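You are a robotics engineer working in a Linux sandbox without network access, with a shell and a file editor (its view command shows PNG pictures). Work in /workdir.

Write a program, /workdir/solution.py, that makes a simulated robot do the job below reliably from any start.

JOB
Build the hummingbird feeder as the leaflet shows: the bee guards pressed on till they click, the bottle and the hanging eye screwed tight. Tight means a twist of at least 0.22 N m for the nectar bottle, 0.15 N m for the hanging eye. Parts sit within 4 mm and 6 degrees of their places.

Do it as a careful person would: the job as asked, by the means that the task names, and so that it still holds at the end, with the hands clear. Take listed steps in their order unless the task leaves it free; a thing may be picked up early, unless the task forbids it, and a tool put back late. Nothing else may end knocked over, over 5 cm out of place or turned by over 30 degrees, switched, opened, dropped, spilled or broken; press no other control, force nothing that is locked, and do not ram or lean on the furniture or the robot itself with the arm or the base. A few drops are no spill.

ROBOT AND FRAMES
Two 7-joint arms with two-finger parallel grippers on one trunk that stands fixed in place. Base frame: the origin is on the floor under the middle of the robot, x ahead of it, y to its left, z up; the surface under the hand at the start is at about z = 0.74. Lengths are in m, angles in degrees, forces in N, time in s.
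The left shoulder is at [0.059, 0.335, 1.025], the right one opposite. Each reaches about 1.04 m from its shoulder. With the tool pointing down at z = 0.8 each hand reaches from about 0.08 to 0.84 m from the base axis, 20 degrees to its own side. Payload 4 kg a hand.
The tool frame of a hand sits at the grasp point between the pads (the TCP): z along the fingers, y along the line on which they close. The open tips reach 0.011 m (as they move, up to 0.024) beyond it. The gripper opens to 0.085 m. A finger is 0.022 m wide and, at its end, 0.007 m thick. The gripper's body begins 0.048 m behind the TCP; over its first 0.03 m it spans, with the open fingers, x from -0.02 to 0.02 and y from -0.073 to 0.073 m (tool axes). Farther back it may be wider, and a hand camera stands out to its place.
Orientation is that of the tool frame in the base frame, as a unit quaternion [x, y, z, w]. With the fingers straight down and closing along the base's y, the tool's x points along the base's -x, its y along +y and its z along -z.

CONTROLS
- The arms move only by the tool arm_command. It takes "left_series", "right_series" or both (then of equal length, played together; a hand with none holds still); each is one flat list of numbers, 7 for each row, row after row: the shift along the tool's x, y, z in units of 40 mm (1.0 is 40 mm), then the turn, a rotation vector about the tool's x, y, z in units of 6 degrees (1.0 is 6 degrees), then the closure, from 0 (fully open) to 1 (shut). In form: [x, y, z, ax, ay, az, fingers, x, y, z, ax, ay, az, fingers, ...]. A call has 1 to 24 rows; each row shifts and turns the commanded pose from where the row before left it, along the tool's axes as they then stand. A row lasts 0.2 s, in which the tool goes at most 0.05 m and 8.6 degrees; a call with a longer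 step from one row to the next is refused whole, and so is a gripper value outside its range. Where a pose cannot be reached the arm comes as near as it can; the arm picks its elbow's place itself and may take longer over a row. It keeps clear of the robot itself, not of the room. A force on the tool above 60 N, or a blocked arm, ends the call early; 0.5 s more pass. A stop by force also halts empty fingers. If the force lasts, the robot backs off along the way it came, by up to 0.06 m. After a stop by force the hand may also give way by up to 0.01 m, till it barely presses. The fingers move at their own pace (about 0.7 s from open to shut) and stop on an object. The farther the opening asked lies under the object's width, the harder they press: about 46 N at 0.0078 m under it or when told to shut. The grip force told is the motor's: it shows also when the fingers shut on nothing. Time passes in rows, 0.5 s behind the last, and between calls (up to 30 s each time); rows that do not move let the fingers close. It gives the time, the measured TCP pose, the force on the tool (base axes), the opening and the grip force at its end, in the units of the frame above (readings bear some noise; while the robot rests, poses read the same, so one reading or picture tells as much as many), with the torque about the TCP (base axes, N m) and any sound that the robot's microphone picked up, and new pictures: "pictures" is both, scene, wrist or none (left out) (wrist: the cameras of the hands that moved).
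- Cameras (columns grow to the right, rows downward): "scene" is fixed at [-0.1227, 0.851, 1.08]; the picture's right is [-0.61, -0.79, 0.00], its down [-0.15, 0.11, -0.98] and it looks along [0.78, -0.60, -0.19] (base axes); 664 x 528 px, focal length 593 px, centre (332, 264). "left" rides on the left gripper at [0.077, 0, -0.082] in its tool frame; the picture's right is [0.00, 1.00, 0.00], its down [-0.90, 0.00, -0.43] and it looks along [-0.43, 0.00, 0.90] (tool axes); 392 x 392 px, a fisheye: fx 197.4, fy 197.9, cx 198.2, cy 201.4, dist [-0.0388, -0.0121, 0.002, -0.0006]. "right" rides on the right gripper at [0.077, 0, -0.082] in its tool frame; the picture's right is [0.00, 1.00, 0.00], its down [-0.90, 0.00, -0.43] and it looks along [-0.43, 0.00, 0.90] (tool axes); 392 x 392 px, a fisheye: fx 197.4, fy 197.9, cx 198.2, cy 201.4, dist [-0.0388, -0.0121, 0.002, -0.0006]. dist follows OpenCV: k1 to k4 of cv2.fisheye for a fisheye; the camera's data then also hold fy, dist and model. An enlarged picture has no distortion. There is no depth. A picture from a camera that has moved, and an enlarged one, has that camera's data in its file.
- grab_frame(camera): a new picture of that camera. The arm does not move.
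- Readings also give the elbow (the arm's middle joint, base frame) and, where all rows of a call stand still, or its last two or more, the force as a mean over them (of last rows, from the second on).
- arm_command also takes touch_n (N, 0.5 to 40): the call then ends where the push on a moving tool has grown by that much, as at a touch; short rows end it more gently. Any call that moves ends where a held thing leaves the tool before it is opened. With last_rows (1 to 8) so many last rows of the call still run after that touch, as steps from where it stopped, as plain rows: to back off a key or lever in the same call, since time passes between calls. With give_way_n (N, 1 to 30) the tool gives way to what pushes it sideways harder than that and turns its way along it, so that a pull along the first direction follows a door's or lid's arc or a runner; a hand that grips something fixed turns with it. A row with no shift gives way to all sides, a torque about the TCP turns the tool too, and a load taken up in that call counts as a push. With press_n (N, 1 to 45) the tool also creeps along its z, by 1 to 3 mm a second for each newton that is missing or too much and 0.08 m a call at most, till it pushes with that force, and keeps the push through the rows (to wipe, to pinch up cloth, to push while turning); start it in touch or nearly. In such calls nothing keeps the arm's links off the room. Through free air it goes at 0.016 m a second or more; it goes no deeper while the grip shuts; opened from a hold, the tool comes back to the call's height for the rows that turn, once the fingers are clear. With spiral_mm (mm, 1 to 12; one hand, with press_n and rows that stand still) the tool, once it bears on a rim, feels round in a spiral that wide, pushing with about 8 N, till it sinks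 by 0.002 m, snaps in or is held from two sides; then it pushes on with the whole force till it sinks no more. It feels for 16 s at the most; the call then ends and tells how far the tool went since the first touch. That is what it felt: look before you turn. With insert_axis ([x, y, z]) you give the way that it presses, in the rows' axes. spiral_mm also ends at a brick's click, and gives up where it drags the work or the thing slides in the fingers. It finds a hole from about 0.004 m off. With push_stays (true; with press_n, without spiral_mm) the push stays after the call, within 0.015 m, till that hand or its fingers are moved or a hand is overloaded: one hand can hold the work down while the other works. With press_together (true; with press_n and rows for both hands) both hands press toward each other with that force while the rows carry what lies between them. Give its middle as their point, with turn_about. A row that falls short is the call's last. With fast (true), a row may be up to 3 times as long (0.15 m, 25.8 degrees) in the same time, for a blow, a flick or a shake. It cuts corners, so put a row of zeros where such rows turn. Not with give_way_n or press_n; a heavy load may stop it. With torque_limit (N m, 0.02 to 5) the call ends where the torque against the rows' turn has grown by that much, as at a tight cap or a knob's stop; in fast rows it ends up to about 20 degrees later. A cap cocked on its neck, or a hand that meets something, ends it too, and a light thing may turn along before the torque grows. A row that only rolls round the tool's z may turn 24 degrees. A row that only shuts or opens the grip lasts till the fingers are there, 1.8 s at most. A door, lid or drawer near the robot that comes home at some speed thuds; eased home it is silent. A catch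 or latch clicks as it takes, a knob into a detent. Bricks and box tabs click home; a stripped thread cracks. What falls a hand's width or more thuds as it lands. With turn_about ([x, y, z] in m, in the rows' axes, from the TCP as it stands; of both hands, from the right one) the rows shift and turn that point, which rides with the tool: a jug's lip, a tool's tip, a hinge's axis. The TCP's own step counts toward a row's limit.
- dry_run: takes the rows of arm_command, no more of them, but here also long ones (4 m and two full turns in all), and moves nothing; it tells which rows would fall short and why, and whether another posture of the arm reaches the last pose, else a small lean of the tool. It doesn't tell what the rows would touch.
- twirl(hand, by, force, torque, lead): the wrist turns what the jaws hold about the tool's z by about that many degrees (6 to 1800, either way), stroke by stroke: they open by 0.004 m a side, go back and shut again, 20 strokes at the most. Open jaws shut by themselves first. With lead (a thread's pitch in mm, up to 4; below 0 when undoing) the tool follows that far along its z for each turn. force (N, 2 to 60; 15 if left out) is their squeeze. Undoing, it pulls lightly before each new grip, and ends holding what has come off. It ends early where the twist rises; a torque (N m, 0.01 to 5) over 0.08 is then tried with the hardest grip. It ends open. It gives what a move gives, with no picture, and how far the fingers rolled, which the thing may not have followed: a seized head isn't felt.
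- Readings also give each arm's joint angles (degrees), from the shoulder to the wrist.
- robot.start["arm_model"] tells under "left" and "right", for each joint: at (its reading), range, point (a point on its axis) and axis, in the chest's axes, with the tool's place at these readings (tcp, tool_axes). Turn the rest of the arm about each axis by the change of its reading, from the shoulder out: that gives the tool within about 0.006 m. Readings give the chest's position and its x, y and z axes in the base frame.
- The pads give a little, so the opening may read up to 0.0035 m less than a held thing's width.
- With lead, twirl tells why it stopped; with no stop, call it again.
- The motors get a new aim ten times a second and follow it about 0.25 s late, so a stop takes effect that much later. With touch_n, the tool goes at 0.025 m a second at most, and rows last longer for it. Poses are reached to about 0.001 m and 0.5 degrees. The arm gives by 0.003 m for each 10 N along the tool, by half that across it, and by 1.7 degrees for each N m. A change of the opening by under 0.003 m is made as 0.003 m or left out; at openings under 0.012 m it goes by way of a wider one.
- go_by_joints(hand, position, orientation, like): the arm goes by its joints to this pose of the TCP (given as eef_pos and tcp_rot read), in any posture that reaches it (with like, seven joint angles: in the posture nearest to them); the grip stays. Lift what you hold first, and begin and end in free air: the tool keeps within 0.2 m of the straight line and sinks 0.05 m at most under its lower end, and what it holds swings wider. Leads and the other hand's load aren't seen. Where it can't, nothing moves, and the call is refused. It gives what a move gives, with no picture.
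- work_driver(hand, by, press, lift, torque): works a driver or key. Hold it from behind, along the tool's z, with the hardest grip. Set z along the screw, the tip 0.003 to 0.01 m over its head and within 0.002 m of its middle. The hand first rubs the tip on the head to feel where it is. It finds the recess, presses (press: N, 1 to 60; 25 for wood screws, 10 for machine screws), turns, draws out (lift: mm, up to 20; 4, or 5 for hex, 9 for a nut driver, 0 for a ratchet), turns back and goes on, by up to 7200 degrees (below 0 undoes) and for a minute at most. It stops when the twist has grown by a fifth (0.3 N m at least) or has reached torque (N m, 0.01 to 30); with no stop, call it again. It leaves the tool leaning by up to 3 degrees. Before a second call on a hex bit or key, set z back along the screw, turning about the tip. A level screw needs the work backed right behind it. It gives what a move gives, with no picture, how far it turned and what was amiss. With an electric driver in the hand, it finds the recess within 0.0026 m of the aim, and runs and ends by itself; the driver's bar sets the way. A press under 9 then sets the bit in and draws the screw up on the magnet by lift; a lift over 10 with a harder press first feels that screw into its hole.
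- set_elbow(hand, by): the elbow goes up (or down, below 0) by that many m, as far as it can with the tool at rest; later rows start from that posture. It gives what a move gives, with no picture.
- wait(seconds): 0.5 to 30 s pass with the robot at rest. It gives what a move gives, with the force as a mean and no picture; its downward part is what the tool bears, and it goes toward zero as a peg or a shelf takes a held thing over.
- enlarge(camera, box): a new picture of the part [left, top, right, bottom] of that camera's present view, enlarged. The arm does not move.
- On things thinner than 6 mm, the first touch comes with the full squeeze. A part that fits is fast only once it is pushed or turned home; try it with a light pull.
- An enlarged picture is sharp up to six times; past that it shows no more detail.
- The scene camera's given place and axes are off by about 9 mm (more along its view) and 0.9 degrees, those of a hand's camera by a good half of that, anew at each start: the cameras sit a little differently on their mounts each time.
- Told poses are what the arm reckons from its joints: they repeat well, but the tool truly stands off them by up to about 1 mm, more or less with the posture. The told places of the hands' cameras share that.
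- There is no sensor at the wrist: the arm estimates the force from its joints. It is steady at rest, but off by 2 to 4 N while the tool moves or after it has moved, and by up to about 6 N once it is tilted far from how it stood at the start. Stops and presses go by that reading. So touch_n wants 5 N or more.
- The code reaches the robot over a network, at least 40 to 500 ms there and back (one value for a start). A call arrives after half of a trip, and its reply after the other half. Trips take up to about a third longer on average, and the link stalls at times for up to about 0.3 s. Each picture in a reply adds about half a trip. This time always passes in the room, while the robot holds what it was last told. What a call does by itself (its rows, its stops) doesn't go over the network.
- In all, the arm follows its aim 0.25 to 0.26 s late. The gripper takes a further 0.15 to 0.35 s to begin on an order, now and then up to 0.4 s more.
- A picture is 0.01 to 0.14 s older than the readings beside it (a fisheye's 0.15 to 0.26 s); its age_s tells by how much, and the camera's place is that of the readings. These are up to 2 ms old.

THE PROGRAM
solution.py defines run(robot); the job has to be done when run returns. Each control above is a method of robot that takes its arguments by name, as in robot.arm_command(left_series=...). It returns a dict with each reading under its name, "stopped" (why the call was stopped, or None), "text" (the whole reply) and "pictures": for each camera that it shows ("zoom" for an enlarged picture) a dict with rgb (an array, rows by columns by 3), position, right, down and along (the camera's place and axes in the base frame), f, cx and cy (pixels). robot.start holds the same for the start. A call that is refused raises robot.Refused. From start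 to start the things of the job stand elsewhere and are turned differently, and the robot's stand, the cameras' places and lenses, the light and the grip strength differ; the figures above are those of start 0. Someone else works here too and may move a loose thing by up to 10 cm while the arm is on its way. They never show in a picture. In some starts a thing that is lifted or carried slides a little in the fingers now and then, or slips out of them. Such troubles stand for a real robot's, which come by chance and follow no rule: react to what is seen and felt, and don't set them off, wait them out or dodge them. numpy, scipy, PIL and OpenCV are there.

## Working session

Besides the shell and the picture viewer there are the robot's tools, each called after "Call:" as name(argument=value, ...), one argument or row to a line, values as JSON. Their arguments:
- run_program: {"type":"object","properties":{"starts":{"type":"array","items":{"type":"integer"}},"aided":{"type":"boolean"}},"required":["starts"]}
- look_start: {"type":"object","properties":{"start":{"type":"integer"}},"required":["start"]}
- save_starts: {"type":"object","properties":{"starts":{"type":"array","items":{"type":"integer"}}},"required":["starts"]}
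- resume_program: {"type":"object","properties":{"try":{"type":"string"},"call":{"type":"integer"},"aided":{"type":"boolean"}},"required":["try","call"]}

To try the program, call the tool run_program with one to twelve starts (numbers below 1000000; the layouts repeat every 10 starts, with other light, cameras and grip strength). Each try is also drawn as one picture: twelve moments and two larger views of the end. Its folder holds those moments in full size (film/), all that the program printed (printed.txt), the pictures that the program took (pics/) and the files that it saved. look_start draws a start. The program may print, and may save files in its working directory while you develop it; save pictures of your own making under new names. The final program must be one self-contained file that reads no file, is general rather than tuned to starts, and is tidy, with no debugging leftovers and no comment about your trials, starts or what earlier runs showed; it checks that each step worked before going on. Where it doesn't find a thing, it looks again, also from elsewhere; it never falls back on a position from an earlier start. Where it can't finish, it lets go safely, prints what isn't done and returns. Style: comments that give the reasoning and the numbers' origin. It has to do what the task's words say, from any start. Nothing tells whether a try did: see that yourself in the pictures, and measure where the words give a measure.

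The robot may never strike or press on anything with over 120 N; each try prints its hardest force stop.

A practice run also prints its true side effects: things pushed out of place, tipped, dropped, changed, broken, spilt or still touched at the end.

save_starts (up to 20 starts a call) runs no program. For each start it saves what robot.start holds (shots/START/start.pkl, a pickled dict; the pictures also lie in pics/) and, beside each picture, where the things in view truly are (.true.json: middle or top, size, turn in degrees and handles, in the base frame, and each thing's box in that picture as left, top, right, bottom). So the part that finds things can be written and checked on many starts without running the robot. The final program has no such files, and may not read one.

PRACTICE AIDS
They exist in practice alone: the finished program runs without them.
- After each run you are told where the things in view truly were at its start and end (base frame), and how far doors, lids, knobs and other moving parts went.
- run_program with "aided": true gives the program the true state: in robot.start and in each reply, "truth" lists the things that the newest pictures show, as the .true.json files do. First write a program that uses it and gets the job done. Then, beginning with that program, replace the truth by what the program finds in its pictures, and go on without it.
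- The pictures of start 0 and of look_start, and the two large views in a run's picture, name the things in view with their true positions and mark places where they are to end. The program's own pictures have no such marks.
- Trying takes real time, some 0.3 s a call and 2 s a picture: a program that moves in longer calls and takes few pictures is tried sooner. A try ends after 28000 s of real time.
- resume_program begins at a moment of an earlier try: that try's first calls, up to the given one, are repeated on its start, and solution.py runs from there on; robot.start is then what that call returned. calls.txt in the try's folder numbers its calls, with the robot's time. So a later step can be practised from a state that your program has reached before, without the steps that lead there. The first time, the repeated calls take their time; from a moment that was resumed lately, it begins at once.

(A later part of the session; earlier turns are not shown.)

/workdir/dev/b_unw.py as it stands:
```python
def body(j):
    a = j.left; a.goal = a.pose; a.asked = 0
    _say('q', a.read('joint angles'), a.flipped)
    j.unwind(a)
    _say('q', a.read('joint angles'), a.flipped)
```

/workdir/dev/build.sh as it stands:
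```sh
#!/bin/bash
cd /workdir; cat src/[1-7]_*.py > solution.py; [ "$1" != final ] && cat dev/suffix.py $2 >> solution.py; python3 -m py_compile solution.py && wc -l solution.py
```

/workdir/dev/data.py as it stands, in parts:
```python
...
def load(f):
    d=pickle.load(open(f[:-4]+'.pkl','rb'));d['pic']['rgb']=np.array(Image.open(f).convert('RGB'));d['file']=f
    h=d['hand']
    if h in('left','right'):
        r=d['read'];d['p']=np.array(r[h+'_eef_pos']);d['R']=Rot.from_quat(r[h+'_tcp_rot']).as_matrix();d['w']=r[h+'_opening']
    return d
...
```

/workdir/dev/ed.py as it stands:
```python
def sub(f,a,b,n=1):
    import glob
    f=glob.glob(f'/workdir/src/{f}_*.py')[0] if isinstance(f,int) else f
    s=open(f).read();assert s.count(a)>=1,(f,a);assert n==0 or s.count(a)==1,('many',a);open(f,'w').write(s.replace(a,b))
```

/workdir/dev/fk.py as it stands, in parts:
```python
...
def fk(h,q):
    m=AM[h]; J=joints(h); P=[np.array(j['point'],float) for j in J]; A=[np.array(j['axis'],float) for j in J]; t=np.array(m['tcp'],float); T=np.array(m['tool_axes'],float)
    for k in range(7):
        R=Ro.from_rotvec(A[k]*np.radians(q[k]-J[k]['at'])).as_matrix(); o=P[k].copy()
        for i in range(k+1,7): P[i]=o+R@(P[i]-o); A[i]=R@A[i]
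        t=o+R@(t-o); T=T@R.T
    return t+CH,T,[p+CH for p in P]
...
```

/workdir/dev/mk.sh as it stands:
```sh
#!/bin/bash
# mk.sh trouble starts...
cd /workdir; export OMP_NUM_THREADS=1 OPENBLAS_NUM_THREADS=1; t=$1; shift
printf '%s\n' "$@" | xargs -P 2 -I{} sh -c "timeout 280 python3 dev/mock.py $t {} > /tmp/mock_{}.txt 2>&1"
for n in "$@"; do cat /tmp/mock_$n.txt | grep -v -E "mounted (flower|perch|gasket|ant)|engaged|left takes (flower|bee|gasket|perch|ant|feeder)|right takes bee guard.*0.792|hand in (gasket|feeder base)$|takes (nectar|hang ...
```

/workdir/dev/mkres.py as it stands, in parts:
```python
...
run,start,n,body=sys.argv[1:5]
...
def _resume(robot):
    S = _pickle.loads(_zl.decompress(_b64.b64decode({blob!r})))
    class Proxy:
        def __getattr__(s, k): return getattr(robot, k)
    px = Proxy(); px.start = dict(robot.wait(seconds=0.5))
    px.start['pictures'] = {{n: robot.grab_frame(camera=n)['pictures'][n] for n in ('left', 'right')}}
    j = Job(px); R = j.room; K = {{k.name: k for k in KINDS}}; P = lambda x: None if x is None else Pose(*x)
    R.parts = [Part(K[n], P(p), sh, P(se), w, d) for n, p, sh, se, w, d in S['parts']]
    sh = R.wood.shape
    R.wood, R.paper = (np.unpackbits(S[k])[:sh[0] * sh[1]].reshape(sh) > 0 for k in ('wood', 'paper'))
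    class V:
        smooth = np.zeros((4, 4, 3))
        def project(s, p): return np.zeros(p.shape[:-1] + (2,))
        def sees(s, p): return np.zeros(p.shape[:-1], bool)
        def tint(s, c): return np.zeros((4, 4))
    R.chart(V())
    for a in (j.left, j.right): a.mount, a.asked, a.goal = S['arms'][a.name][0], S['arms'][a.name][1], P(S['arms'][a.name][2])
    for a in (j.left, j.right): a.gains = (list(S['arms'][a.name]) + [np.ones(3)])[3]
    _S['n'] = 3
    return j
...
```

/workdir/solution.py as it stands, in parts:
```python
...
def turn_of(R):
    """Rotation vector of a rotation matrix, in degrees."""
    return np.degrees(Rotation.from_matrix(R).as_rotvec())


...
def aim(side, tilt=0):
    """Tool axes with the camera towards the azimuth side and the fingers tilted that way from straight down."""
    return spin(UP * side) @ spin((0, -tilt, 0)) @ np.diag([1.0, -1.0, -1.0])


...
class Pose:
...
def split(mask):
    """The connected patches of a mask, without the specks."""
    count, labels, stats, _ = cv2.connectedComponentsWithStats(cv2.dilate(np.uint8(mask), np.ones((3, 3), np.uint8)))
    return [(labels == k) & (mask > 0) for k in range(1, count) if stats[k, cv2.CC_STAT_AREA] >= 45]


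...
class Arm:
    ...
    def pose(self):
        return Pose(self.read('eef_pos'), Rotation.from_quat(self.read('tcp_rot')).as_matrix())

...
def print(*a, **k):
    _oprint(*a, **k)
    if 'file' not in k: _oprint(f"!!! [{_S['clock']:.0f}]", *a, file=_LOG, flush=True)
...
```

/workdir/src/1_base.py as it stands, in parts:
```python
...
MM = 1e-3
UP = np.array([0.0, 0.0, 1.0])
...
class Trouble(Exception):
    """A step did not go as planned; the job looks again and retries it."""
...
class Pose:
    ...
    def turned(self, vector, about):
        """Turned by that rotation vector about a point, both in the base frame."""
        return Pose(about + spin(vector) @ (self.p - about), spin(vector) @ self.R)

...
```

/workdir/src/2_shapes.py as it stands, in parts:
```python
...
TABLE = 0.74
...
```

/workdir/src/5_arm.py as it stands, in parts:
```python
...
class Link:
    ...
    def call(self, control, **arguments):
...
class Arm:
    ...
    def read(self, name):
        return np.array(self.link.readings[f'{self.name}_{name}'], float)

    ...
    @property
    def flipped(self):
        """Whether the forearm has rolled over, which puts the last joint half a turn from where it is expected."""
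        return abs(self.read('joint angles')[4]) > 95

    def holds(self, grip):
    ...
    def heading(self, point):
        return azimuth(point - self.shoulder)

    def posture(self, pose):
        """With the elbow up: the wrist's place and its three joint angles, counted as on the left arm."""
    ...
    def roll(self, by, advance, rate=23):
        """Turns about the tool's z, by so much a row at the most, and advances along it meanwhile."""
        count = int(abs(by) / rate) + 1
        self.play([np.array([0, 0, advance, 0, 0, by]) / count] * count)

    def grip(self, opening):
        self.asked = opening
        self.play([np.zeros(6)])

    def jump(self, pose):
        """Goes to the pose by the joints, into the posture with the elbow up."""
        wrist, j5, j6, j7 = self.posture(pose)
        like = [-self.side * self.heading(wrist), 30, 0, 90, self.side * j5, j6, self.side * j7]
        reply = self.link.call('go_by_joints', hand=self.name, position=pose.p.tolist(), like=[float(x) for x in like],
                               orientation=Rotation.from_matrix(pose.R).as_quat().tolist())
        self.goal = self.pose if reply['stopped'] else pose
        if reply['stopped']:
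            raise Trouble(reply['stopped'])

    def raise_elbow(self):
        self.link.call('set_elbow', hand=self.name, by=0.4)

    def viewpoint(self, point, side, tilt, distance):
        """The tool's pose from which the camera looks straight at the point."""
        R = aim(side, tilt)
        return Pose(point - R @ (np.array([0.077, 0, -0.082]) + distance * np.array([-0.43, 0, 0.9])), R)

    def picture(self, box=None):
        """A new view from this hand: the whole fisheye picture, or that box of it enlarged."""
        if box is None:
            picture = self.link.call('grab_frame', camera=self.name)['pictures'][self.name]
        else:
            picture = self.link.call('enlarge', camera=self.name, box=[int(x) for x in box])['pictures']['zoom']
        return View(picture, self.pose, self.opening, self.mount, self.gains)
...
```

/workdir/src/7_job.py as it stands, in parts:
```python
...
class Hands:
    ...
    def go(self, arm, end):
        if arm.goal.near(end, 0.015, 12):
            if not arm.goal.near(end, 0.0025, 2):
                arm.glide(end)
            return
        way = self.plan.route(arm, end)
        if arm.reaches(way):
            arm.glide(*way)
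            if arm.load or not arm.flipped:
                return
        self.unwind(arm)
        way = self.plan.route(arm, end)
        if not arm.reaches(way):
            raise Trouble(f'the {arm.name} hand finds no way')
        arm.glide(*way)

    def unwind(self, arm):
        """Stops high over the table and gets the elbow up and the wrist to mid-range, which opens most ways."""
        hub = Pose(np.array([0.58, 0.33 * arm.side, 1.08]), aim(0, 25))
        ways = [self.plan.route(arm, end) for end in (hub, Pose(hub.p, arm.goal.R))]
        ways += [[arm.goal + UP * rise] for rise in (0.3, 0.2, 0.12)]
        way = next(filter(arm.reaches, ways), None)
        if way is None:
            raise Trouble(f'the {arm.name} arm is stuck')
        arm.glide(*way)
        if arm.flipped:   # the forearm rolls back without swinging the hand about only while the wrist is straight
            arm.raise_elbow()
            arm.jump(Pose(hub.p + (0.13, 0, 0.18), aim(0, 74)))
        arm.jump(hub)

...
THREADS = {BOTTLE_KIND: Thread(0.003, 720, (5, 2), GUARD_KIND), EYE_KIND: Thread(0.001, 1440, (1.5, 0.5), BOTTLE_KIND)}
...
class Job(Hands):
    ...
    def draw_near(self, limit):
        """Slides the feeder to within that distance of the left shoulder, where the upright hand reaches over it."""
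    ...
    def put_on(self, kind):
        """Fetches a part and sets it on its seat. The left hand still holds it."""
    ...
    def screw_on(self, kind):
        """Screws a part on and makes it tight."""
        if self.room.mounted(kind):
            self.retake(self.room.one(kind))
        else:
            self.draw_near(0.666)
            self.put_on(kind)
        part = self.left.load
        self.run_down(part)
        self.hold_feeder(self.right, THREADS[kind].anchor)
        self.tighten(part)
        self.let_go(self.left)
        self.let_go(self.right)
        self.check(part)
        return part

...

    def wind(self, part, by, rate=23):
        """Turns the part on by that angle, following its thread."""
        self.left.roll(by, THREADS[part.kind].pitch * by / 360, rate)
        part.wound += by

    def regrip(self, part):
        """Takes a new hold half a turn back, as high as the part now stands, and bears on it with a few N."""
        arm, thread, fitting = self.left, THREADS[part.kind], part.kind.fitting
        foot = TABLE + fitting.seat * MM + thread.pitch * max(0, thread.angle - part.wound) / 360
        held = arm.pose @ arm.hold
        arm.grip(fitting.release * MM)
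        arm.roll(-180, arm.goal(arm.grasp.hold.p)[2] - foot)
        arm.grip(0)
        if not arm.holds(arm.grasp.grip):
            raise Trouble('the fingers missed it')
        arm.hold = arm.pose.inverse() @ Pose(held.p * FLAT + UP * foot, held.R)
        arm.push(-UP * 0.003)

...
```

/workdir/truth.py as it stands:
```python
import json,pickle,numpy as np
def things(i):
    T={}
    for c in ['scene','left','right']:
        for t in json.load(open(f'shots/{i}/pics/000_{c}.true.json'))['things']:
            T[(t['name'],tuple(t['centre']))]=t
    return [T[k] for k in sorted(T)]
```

```bash
cd /workdir; export OMP_NUM_THREADS=1 OPENBLAS_NUM_THREADS=1; sed -n 59,96p dev/mock.py | cut -c1-220; cat > /tmp/t2.py <<'E'
import sys; sys.path[:0]=['/workdir/dev','/workdir']
from fk import *
import re,glob
Q=[('left',np.array([-28,15,-36,92,-167,-52,170.])),('left',np.array([-50,45,-98,91,-118,-78,133.]))]
for h in ('left','right'):
  for f in sorted(glob.glob('/workdir/runs/01[35]_start*/log.txt')):
    for l in open(f):
        m=re.match(r'#(\d+) \[\d+\] (?:step>)?(\w+)\S* '+h[0]+r' n=.* q=(\S+)',l)
        if m and 'go>glide' in l:
            q=np.array(m[3].split(','),float)
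            if abs(q[4])>95: Q.append((h,q))
print(len(Q))
from scipy.optimize import least_squares
from solution import Pose,aim,turn_of
def ik(h,pose,q0):
    def r(q):
        t,T,_=fk(h,q); return np.r_[(t-pose.p)*1000,turn_of(T.T@pose.R.T)*5,(q-q0)*0.02]
    return least_squares(r,q0).x
for h,q in Q:
    s=1 if h=='left' else -1; hub=Pose(np.array([0.58,0.33*s,1.08]),aim(0,25))
    q=ik(h,hub,q); qh=ik(h,hub,np.array([0,15,0,100,0,45,0.]))
    W=[fk(h,x) for x in np.linspace(q,qh,21)]; P=np.array([w[0] for w in W]); L=np.array([w[0]+0.12*w[1][2] for w in W])
    print(h[0],q.round().astype(int),'dev %.2f'%np.linalg.norm(P-hub.p,axis=1).max(),'z',P[:,2].min().round(2),L[:,2].min().round(2),'x',L[:,0].max().round(2),'y',(s*L[:,1]).min().round(2))
print(qh.round())
E
python3 /tmp/t2.py | awk 'NR<4 || NR%3==0'
```

```text
    def render(s,name,bx=None):
        h=s.h[name];A=(h.pose.R@np.array([[0,1,0],[-0.9026,0,-0.4305],[-0.4305,0,0.9026]]).T).T
        pic=dict(position=h.pose([0.077,0,-0.082]),right=A[0],down=A[1],along=A[2],f=197.4,fy=197.9,cx=198.2,cy=201.4,dist=np.array([-0.0388,-0.0121,0.002,-0.0006]),model='fisheye',rgb=np.zeros((392,392,3),np.uint8))
        if bx is not None:
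            if min(bx)<0 or max(bx)>392: raise s.Refused(f'box {bx}')
            l,t,r,b=bx;P=(np.array([[l,(t+b)/2],[r,(t+b)/2],[(l+r)/2,t],[(l+r)/2,b]],float)-[198.2,201.4])/[197.4,197.9]
            U=cv2.fisheye.undistortPoints(P[None],np.eye(3),pic['dist'])[0];f=392/max(U[1,0]-U[0,0],U[3,1]-U[2,1])
            pic.update(f=f,cx=196-f*(U[0,0]+U[1,0])/2,cy=196-f*(U[2,1]+U[3,1])/2);[pic.pop(k) for k in('fy','dist','model')]
        v=View(pic,h.pose,h.w,h.err);im=np.full((392,392,3),(105,108,115),np.uint8)
        def fill(P,c):
            if ((P-v.eye)@v.axes[2]).min()<0.004 and v.lens is None: return
            cv2.fillConvexPoly(im,cv2.convexHull(np.clip(v.project(P)*16,-1e5,1e5).astype(np.int32)),[int(x) for x in c],cv2.LINE_8,4)
        for x in np.arange(0.45,1.2,0.075):
            for y in np.arange(-0.6,0.9,0.075): fill(np.array([[x+a,y+b,TABLE] for a in(0,0.076) for b in(0,0.076)]),(170,138,85))
        for y in np.arange(0.1,0.4,0.05):
            for k in range(4): fill(np.array([[0.94+0.03*(k+a),y+b,TABLE+0.065*(k+a)] for a in(0,1.02) for b in(0,0.051)]),(225,218,200))
        items=[]
        for t in s.things:
            if np.linalg.norm(v.project(t.middle)-196)>300+t.kind.shape.radius*v.scale(t.middle): continue
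            for c,sol in t.kind.shape.solids.items():
                for k,q in enumerate(sol):
                    if c=='clear' and k==0 or c=='shade': continue
                    P=t.pose(q);z=P[:,2].max()
                    if t.kind is RING_KIND and t.seat is None and z>0.77 and k==0:
                        items+=[(z,t.pose(w),COL[c]) for w in hoop([(66.5,0),(72.7,0),(72.7,14),(66.5,14)],40)];continue
                    if t.kind is GASKET_KIND and t.seat is not None: z=0.7705
                    items.append((z,P,COL[c]))
            if t.kind is BOTTLE_KIND and t.pose.lean<20: items.append((t.pose.p[2]+0.1151,t.pose(CAP.corners),COL['red']))
            if t.pose.lean<20:
                cr=t.kind.shape.creases
                for k,(x,y,z,r) in enumerate(cr):
                    f=[1.25,0.7,1.2][sum(1 for o in cr[:k] if o[:2]==(x,y))%3] if t.kind is not FLOWER_KIND else 0.6
                    items.append((t.pose.p[2]+z*MM+1e-3+1e-5*(k+1),t.pose(lathe([(r,z)],(x,y),32)),np.clip(np.array(list(COL[t.kind.colour]))*f,0,255)))
        for o in s.h.values():
            for r in hand_boxes(o.w)[:6]+([] if o is h else hand_boxes(o.w)[6:]+WRIST_BOXES): P=o.pose(box(*r));items.append((P[:,2].max(),P,(45,45,45)))
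        for z,P,c in sorted(items,key=lambda e:e[0]): fill(P,c)
        pic['rgb']=np.clip(cv2.GaussianBlur(im,(0,0),0.7)+s.rng.normal(0,2,im.shape),0,255).astype(np.uint8);s.last=pic['rgb'];s.npic+=1;s.clock+=0.12
        return pic
38
l [ -28   15  -36   92 -166  -52  169] dev 0.26 z 1.08 0.97 x 0.87 y 0.19
l [ -50   44  -98   91 -118  -78  132] dev 0.27 z 1.08 0.97 x 0.89 y 0.12
l [   0   12    1   93 -180  -51  180] dev 0.27 z 1.08 0.97 x 0.87 y 0.2
l [ 49  56 118  94 -73  97  56] dev 0.15 z 0.96 0.84 x 0.63 y 0.33
l [ 53  49 111  94 -67  88  53] dev 0.13 z 0.97 0.85 x 0.63 y 0.33
l [   2   12    2   93 -181  -51  181] dev 0.27 z 1.08 0.97 x 0.87 y 0.2
l [   4   11    5   93 -182  -51  181] dev 0.27 z 1.08 0.97 x 0.87 y 0.2
l [ -50   45  -99   91 -117  -79  132] dev 0.27 z 1.08 0.97 x 0.89 y 0.11
l [ -49   46 -100   91 -115  -80  131] dev 0.27 z 1.08 0.97 x 0.9 y 0.11
l [ -50   45  -99   91 -117  -78  132] dev 0.27 z 1.08 0.97 x 0.89 y 0.11
l [ -50   45  -99   91 -117  -78  132] dev 0.27 z 1.08 0.97 x 0.89 y 0.12
r [  35   13   44   94  165  -52 -167] dev 0.26 z 1.08 0.97 x 0.87 y 0.23
r [  55   24   79   94  143  -60 -148] dev 0.26 z 1.08 0.97 x 0.88 y 0.28
r [ -49   48 -102   91   66   81  -50] dev 0.11 z 0.98 0.87 x 0.63 y 0.3
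```

```bash
cd /workdir/dev; export OMP_NUM_THREADS=1 OPENBLAS_NUM_THREADS=1
python3 - <<'E'
from ed import sub
sub(5,"""        \"\"\"Goes to the pose by the joints, into the posture with the elbow up.\"\"\"
        wrist, j5, j6, j7 = self.posture(pose)
        like = [-self.side * self.heading(wrist), 30, 0, 90, self.side * j5, j6, self.side * j7]
        reply = self.link.call('go_by_joints', hand=self.name, position=pose.p.tolist(), like=[float(x) for x in like],
                               orientation=Rotation.from_matrix(pose.R).as_quat().tolist())
        self.goal = self.pose if reply['stopped'] else pose
        if reply['stopped']:
            raise Trouble(reply['stopped'])

    def raise_elbow(self):
        self.link.call('set_elbow', hand=self.name, by=0.4)
""","""        \"\"\"Goes to the pose by the joints, into the posture with the elbow up.

        A forearm that has rolled over comes back in stages, as the hand swings out by 0.27 m on the way.
        \"\"\"
        wrist, j5, j6, j7 = self.posture(pose)
        final = [-self.side * self.heading(wrist), 15, 0, 95, self.side * j5, j6, self.side * j7]
        stages = np.linspace(self.read('joint angles'), final, 5)[1:-1] if abs(self.roll_over) > 60 else []
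        for stop, angles in [(self.tool_at(angles), angles) for angles in stages] + [(pose, final)]:
            stop += UP * max(0, pose.p[2] - stop.p[2])
            reply = self.link.call('go_by_joints', hand=self.name, like=[float(x) for x in angles],
                                   position=stop.p.tolist(), orientation=Rotation.from_matrix(stop.R).as_quat().tolist())
            self.goal = self.pose if reply['stopped'] else stop
            if reply['stopped']:
                raise Trouble(reply['stopped'])

    def tool_at(self, angles):
        \"\"\"The tool's pose at these joint angles.\"\"\"
        model = {name: np.array(value) for name, value in self.link.robot.start['arm_model'][self.name].items()}
        pose = Pose(model['tcp'], model['tool_axes'].T)
        for k in reversed(range(7)):
            pose = pose.turned(model['axis'][k] * (angles[k] - model['at'][k]), model['point'][k])
        return pose + self.shoulder * UP   # the chest stands upright, level with the shoulders
""")
sub(5,"""    def flipped(self):
        \"\"\"Whether the forearm has rolled over, which puts the last joint half a turn from where it is expected.\"\"\"
        return abs(self.read('joint angles')[4]) > 95
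""","""    def roll_over(self):
        \"\"\"The forearm's roll. Past a quarter turn, the last joint is far from where posture() expects it.\"\"\"
        return self.read('joint angles')[4]
""")
sub(7,"if arm.load or not arm.flipped:","if arm.load or abs(arm.roll_over) < 95:")
sub(7,"""        if arm.flipped:   # the forearm rolls back without swinging the hand about only while the wrist is straight
            arm.raise_elbow()
            arm.jump(Pose(hub.p + (0.13, 0, 0.18), aim(0, 74)))
""","")
sub(7,"""            self.draw_near(0.666)
            self.put_on(kind)
""","""            self.draw_near(0.666)
            self.reckon(self.put_on(kind), 0)
""")
sub(7,"""    def wind(self, part, by, rate=23):
        \"\"\"Turns the part on by that angle, following its thread.\"\"\"
        self.left.roll(by, THREADS[part.kind].pitch * by / 360, rate)
        part.wound += by
""","""    def reckon(self, part, by):
        \"\"\"Notes that the part has been turned on by that angle, and how high it now stands.\"\"\"
        thread = THREADS[part.kind]
        part.wound += by
        part.seat = Pose(UP * (part.kind.fitting.seat * MM + thread.pitch * max(0, thread.angle - part.wound) / 360),
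                         part.seat.R)

    def wind(self, part, by, rate=23):
        \"\"\"Turns the part on by that angle, following its thread.\"\"\"
        self.left.roll(by, THREADS[part.kind].pitch * by / 360, rate)
        self.reckon(part, by)
""")
sub(7,"""        arm, thread, fitting = self.left, THREADS[part.kind], part.kind.fitting
        foot = TABLE + fitting.seat * MM + thread.pitch * max(0, thread.angle - part.wound) / 360
        held = arm.pose @ arm.hold
        arm.grip(fitting.release * MM)
""","""        arm, foot = self.left, TABLE + part.seat.p[2]
        held = arm.pose @ arm.hold
        arm.grip(part.kind.fitting.release * MM)
""")
sub('/workdir/dev/b_unw.py',", a.flipped)",")",0)
sub('/workdir/dev/mkres.py',"px.start = dict(robot.wait(seconds=0.5))","px.start = dict(robot.wait(seconds=0.5)); px.start['arm_model'] = {AM!r}")
sub('/workdir/dev/mkres.py',"blob=","import pickle,numpy as np\nAM={h:{k:np.array(v).tolist() for k,v in m.items()} for h,m in pickle.load(open(sorted(glob.glob('/workdir/shots/*/start.pkl'))[0],'rb'))['arm_model'].items() if h in ('left','right')}\nblob=")
E
cd ..; python3 - <<'E'
import pickle,glob
S=pickle.load(open(sorted(glob.glob('/workdir/shots/*/start.pkl'))[0],'rb'));print(S['arm_model'].keys(),S['arm_model']['left'].keys(), S['arm_model']['left']['tool_axes'], S['arm_model']['left']['tcp'])
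E
dev/build.sh final; dev/mk.sh 1 3 5 | tail -22;  python3 dev/mkres.py 015 79 454 dev/b_unw.py
```

```text
dict_keys(['left', 'right']) dict_keys(['at', 'range', 'point', 'axis', 'slides', 'tcp', 'tool_axes']) [[-1.0, -0.0003, -0.0015], [-0.0003, 1.0, -0.0008], [0.0015, -0.0008, -1.0]] [0.5107, 0.1862, 0.0026]
2034 solution.py
   [818] MOCK DRIFT
   [877] MOCK MOVED feeder base [-0.051  0.069  0.   ]
hanging eye: the fingers missed it
hanging eye: the moat has wandered off its axis
The feeder is built.
=== 3: clock 1118 cpu 44 calls 770 pics 195 real 80; mounted 16 clicks 5 tight [np.float64(0.48), np.float64(0.49)]
=== start 5
   [140] MOCK SLIDE
   [391] MOCK MOVED bee guard [0.077 0.059 0.   ]
bee guard: the bee guard is not where it was seen
   [433] MOCK left takes nectar bottle w=57.6 shift=0.1 [0.693 0.093 0.769] tilt 45 j7 -17
   [441] MOCK left puts nectar bottle [0.655 0.545 0.813] fall -0.0 lean 0
   [595] MOCK right takes hanging eye w=21.6 shift=0.1 [ 0.831 -0.112  0.747] tilt 29 j7 110
   [604] MOCK right puts hanging eye [ 0.595 -0.025  0.749] fall -0.3 lean 104
   [622] MOCK left takes hanging eye w=29.4 shift=0.0 [ 0.595 -0.025  0.747] tilt 57 j7 1
   [634] MOCK left puts hanging eye [0.625 0.095 0.762] fall 0.0 lean 0
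   [660] MOCK DRIFT
   [737] MOCK MOVED feeder base [ 0.046 -0.081  0.   ]
hanging eye: the fingers missed it
hanging eye: the moat has wandered off its axis
The feeder is built.
=== 5: clock 980 cpu 41 calls 694 pics 179 real 74; mounted 16 clicks 5 tight [np.float64(0.54), np.float64(0.44)]
2166 solution.py
```

Call:
resume_program(
  try="015_start79",
  call=491,
  aided=true,
)

```text
start 79: the program ran to its end; ended at 629 s after 9 calls; force stops 0; side effects: hf hanger is still touched; picture: runs/017_start79/film.png
truly, at the start (base frame, m): feeder base middle [0.69, 0.2, 0.767], turned -90.0 degrees; perch ring middle [0.743, 0.448, 0.747], turned 51.0 degrees; gasket middle [0.53, 0.447, 0.743], turned -104.0 degrees; feeder flower middle [0.522, 0.115, 0.747], turned -104.0 degrees; feeder flower middle [0.57, -0.306, 0.747], turned 89.0 degrees; feeder flower middle [0.848, -0.001, 0.747], turned -114.0 degrees; feeder flower middle [0.693, -0.205, 0.747], turned -10.0 degrees; feeder flower middle [0.566, -0.074, 0.747], turned 84.0 degrees; ant moat middle [0.528, 0.202, 0.75], turned 23.0 degrees; bee guard middle [0.663, -0.094, 0.747], turned 50.0 degrees; bee guard middle [0.826, 0.151, 0.747], turned -96.0 degrees; bee guard middle [0.589, 0.047, 0.747], turned 92.0 degrees; bee guard middle [0.566, 0.087, 0.747], turned -174.0 degrees; bee guard middle [0.576, 0.002, 0.747], turned -103.0 degrees; nectar bottle middle [0.726, 0.041, 0.769], turned 20.0 degrees; hanging eye middle [0.506, -0.038, 0.748], turned 137.0 degrees
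truly, at the end (base frame, m): feeder base middle [0.705, 0.198, 0.767], turned -123.0 degrees; perch ring middle [0.704, 0.197, 0.755], turned 20.0 degrees; gasket middle [0.705, 0.198, 0.773], turned -166.0 degrees; feeder flower middle [0.666, 0.222, 0.777], turned -123.0 degrees; feeder flower middle [0.716, 0.242, 0.777], turned 21.0 degrees; feeder flower middle [0.75, 0.2, 0.777], turned 166.0 degrees; feeder flower middle [0.669, 0.168, 0.777], turned 20.0 degrees; ant moat middle [0.705, 0.199, 0.901], turned 0.0 degrees; bee guard middle [0.669, 0.169, 0.792], turned -158.0 degrees; bee guard middle [0.751, 0.2, 0.792], turned 23.0 degrees; bee guard middle [0.666, 0.223, 0.792], turned 146.0 degrees; bee guard middle [0.717, 0.242, 0.792], turned -124.0 degrees; nectar bottle middle [0.705, 0.198, 0.848], turned 0.0 degrees; hanging eye middle [0.588, 0.33, 1.062], turned 0.0 degrees
```

```bash
cd /workdir; cut -c1-260 runs/017_start79/log.txt | head -12
```

```text
q [ -36.8   72.8  -72.4   77.7 -110.7  -77.2  131. ]
#5 [617] unwind>glide l n=10 p=579.8,330.2,1080.5 yaw=-0 tilt=25.1 F=1.3,0.1,-0.8 T=0.14,-0.07,-0.11 w=6.1 gf=33 q=-50,45,-98,91,-117,-78,132  
#6 [620] body>unwind>jump l n=0 p=744.2,299.2,1141.3 yaw=18 tilt=57.6 F=1.1,-0.4,-0.9 T=0.32,-0.12,0.11 w=6.1 gf=33 q=-37,36,-71,92,-90,-43,99  
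#7 [624] body>unwind>jump l n=0 p=775.5,192.7,1176.2 yaw=16 tilt=70.2 F=1.4,1.2,-0.1 T=0.24,-0.19,-0.11 w=6.1 gf=33 q=-22,28,-45,93,-56,-12,62  
#8 [627] body>unwind>jump l n=0 p=699.3,165.4,1096.6 yaw=-7 tilt=51.1 F=2.4,-1.8,-0.5 T=0.33,0.13,-0.04 w=6.1 gf=33 q=-12,22,-24,94,-29,19,32  
#9 [629] body>unwind>jump l n=0 p=579.7,330.7,1080.2 yaw=0 tilt=25.1 F=1.3,-1.8,1.1 T=0.29,0.22,0.25 w=6.1 gf=33 q=-0,12,-0,93,-0,51,1  
q [-0.5 11.5 -0.1 92.6 -0.4 50.9  0.6]
```

```bash
cd /workdir; dev/build.sh x dev/chaos.py; rm -rf bak/src_018; cp -r src bak/src_018
```

```text
2166 solution.py
```

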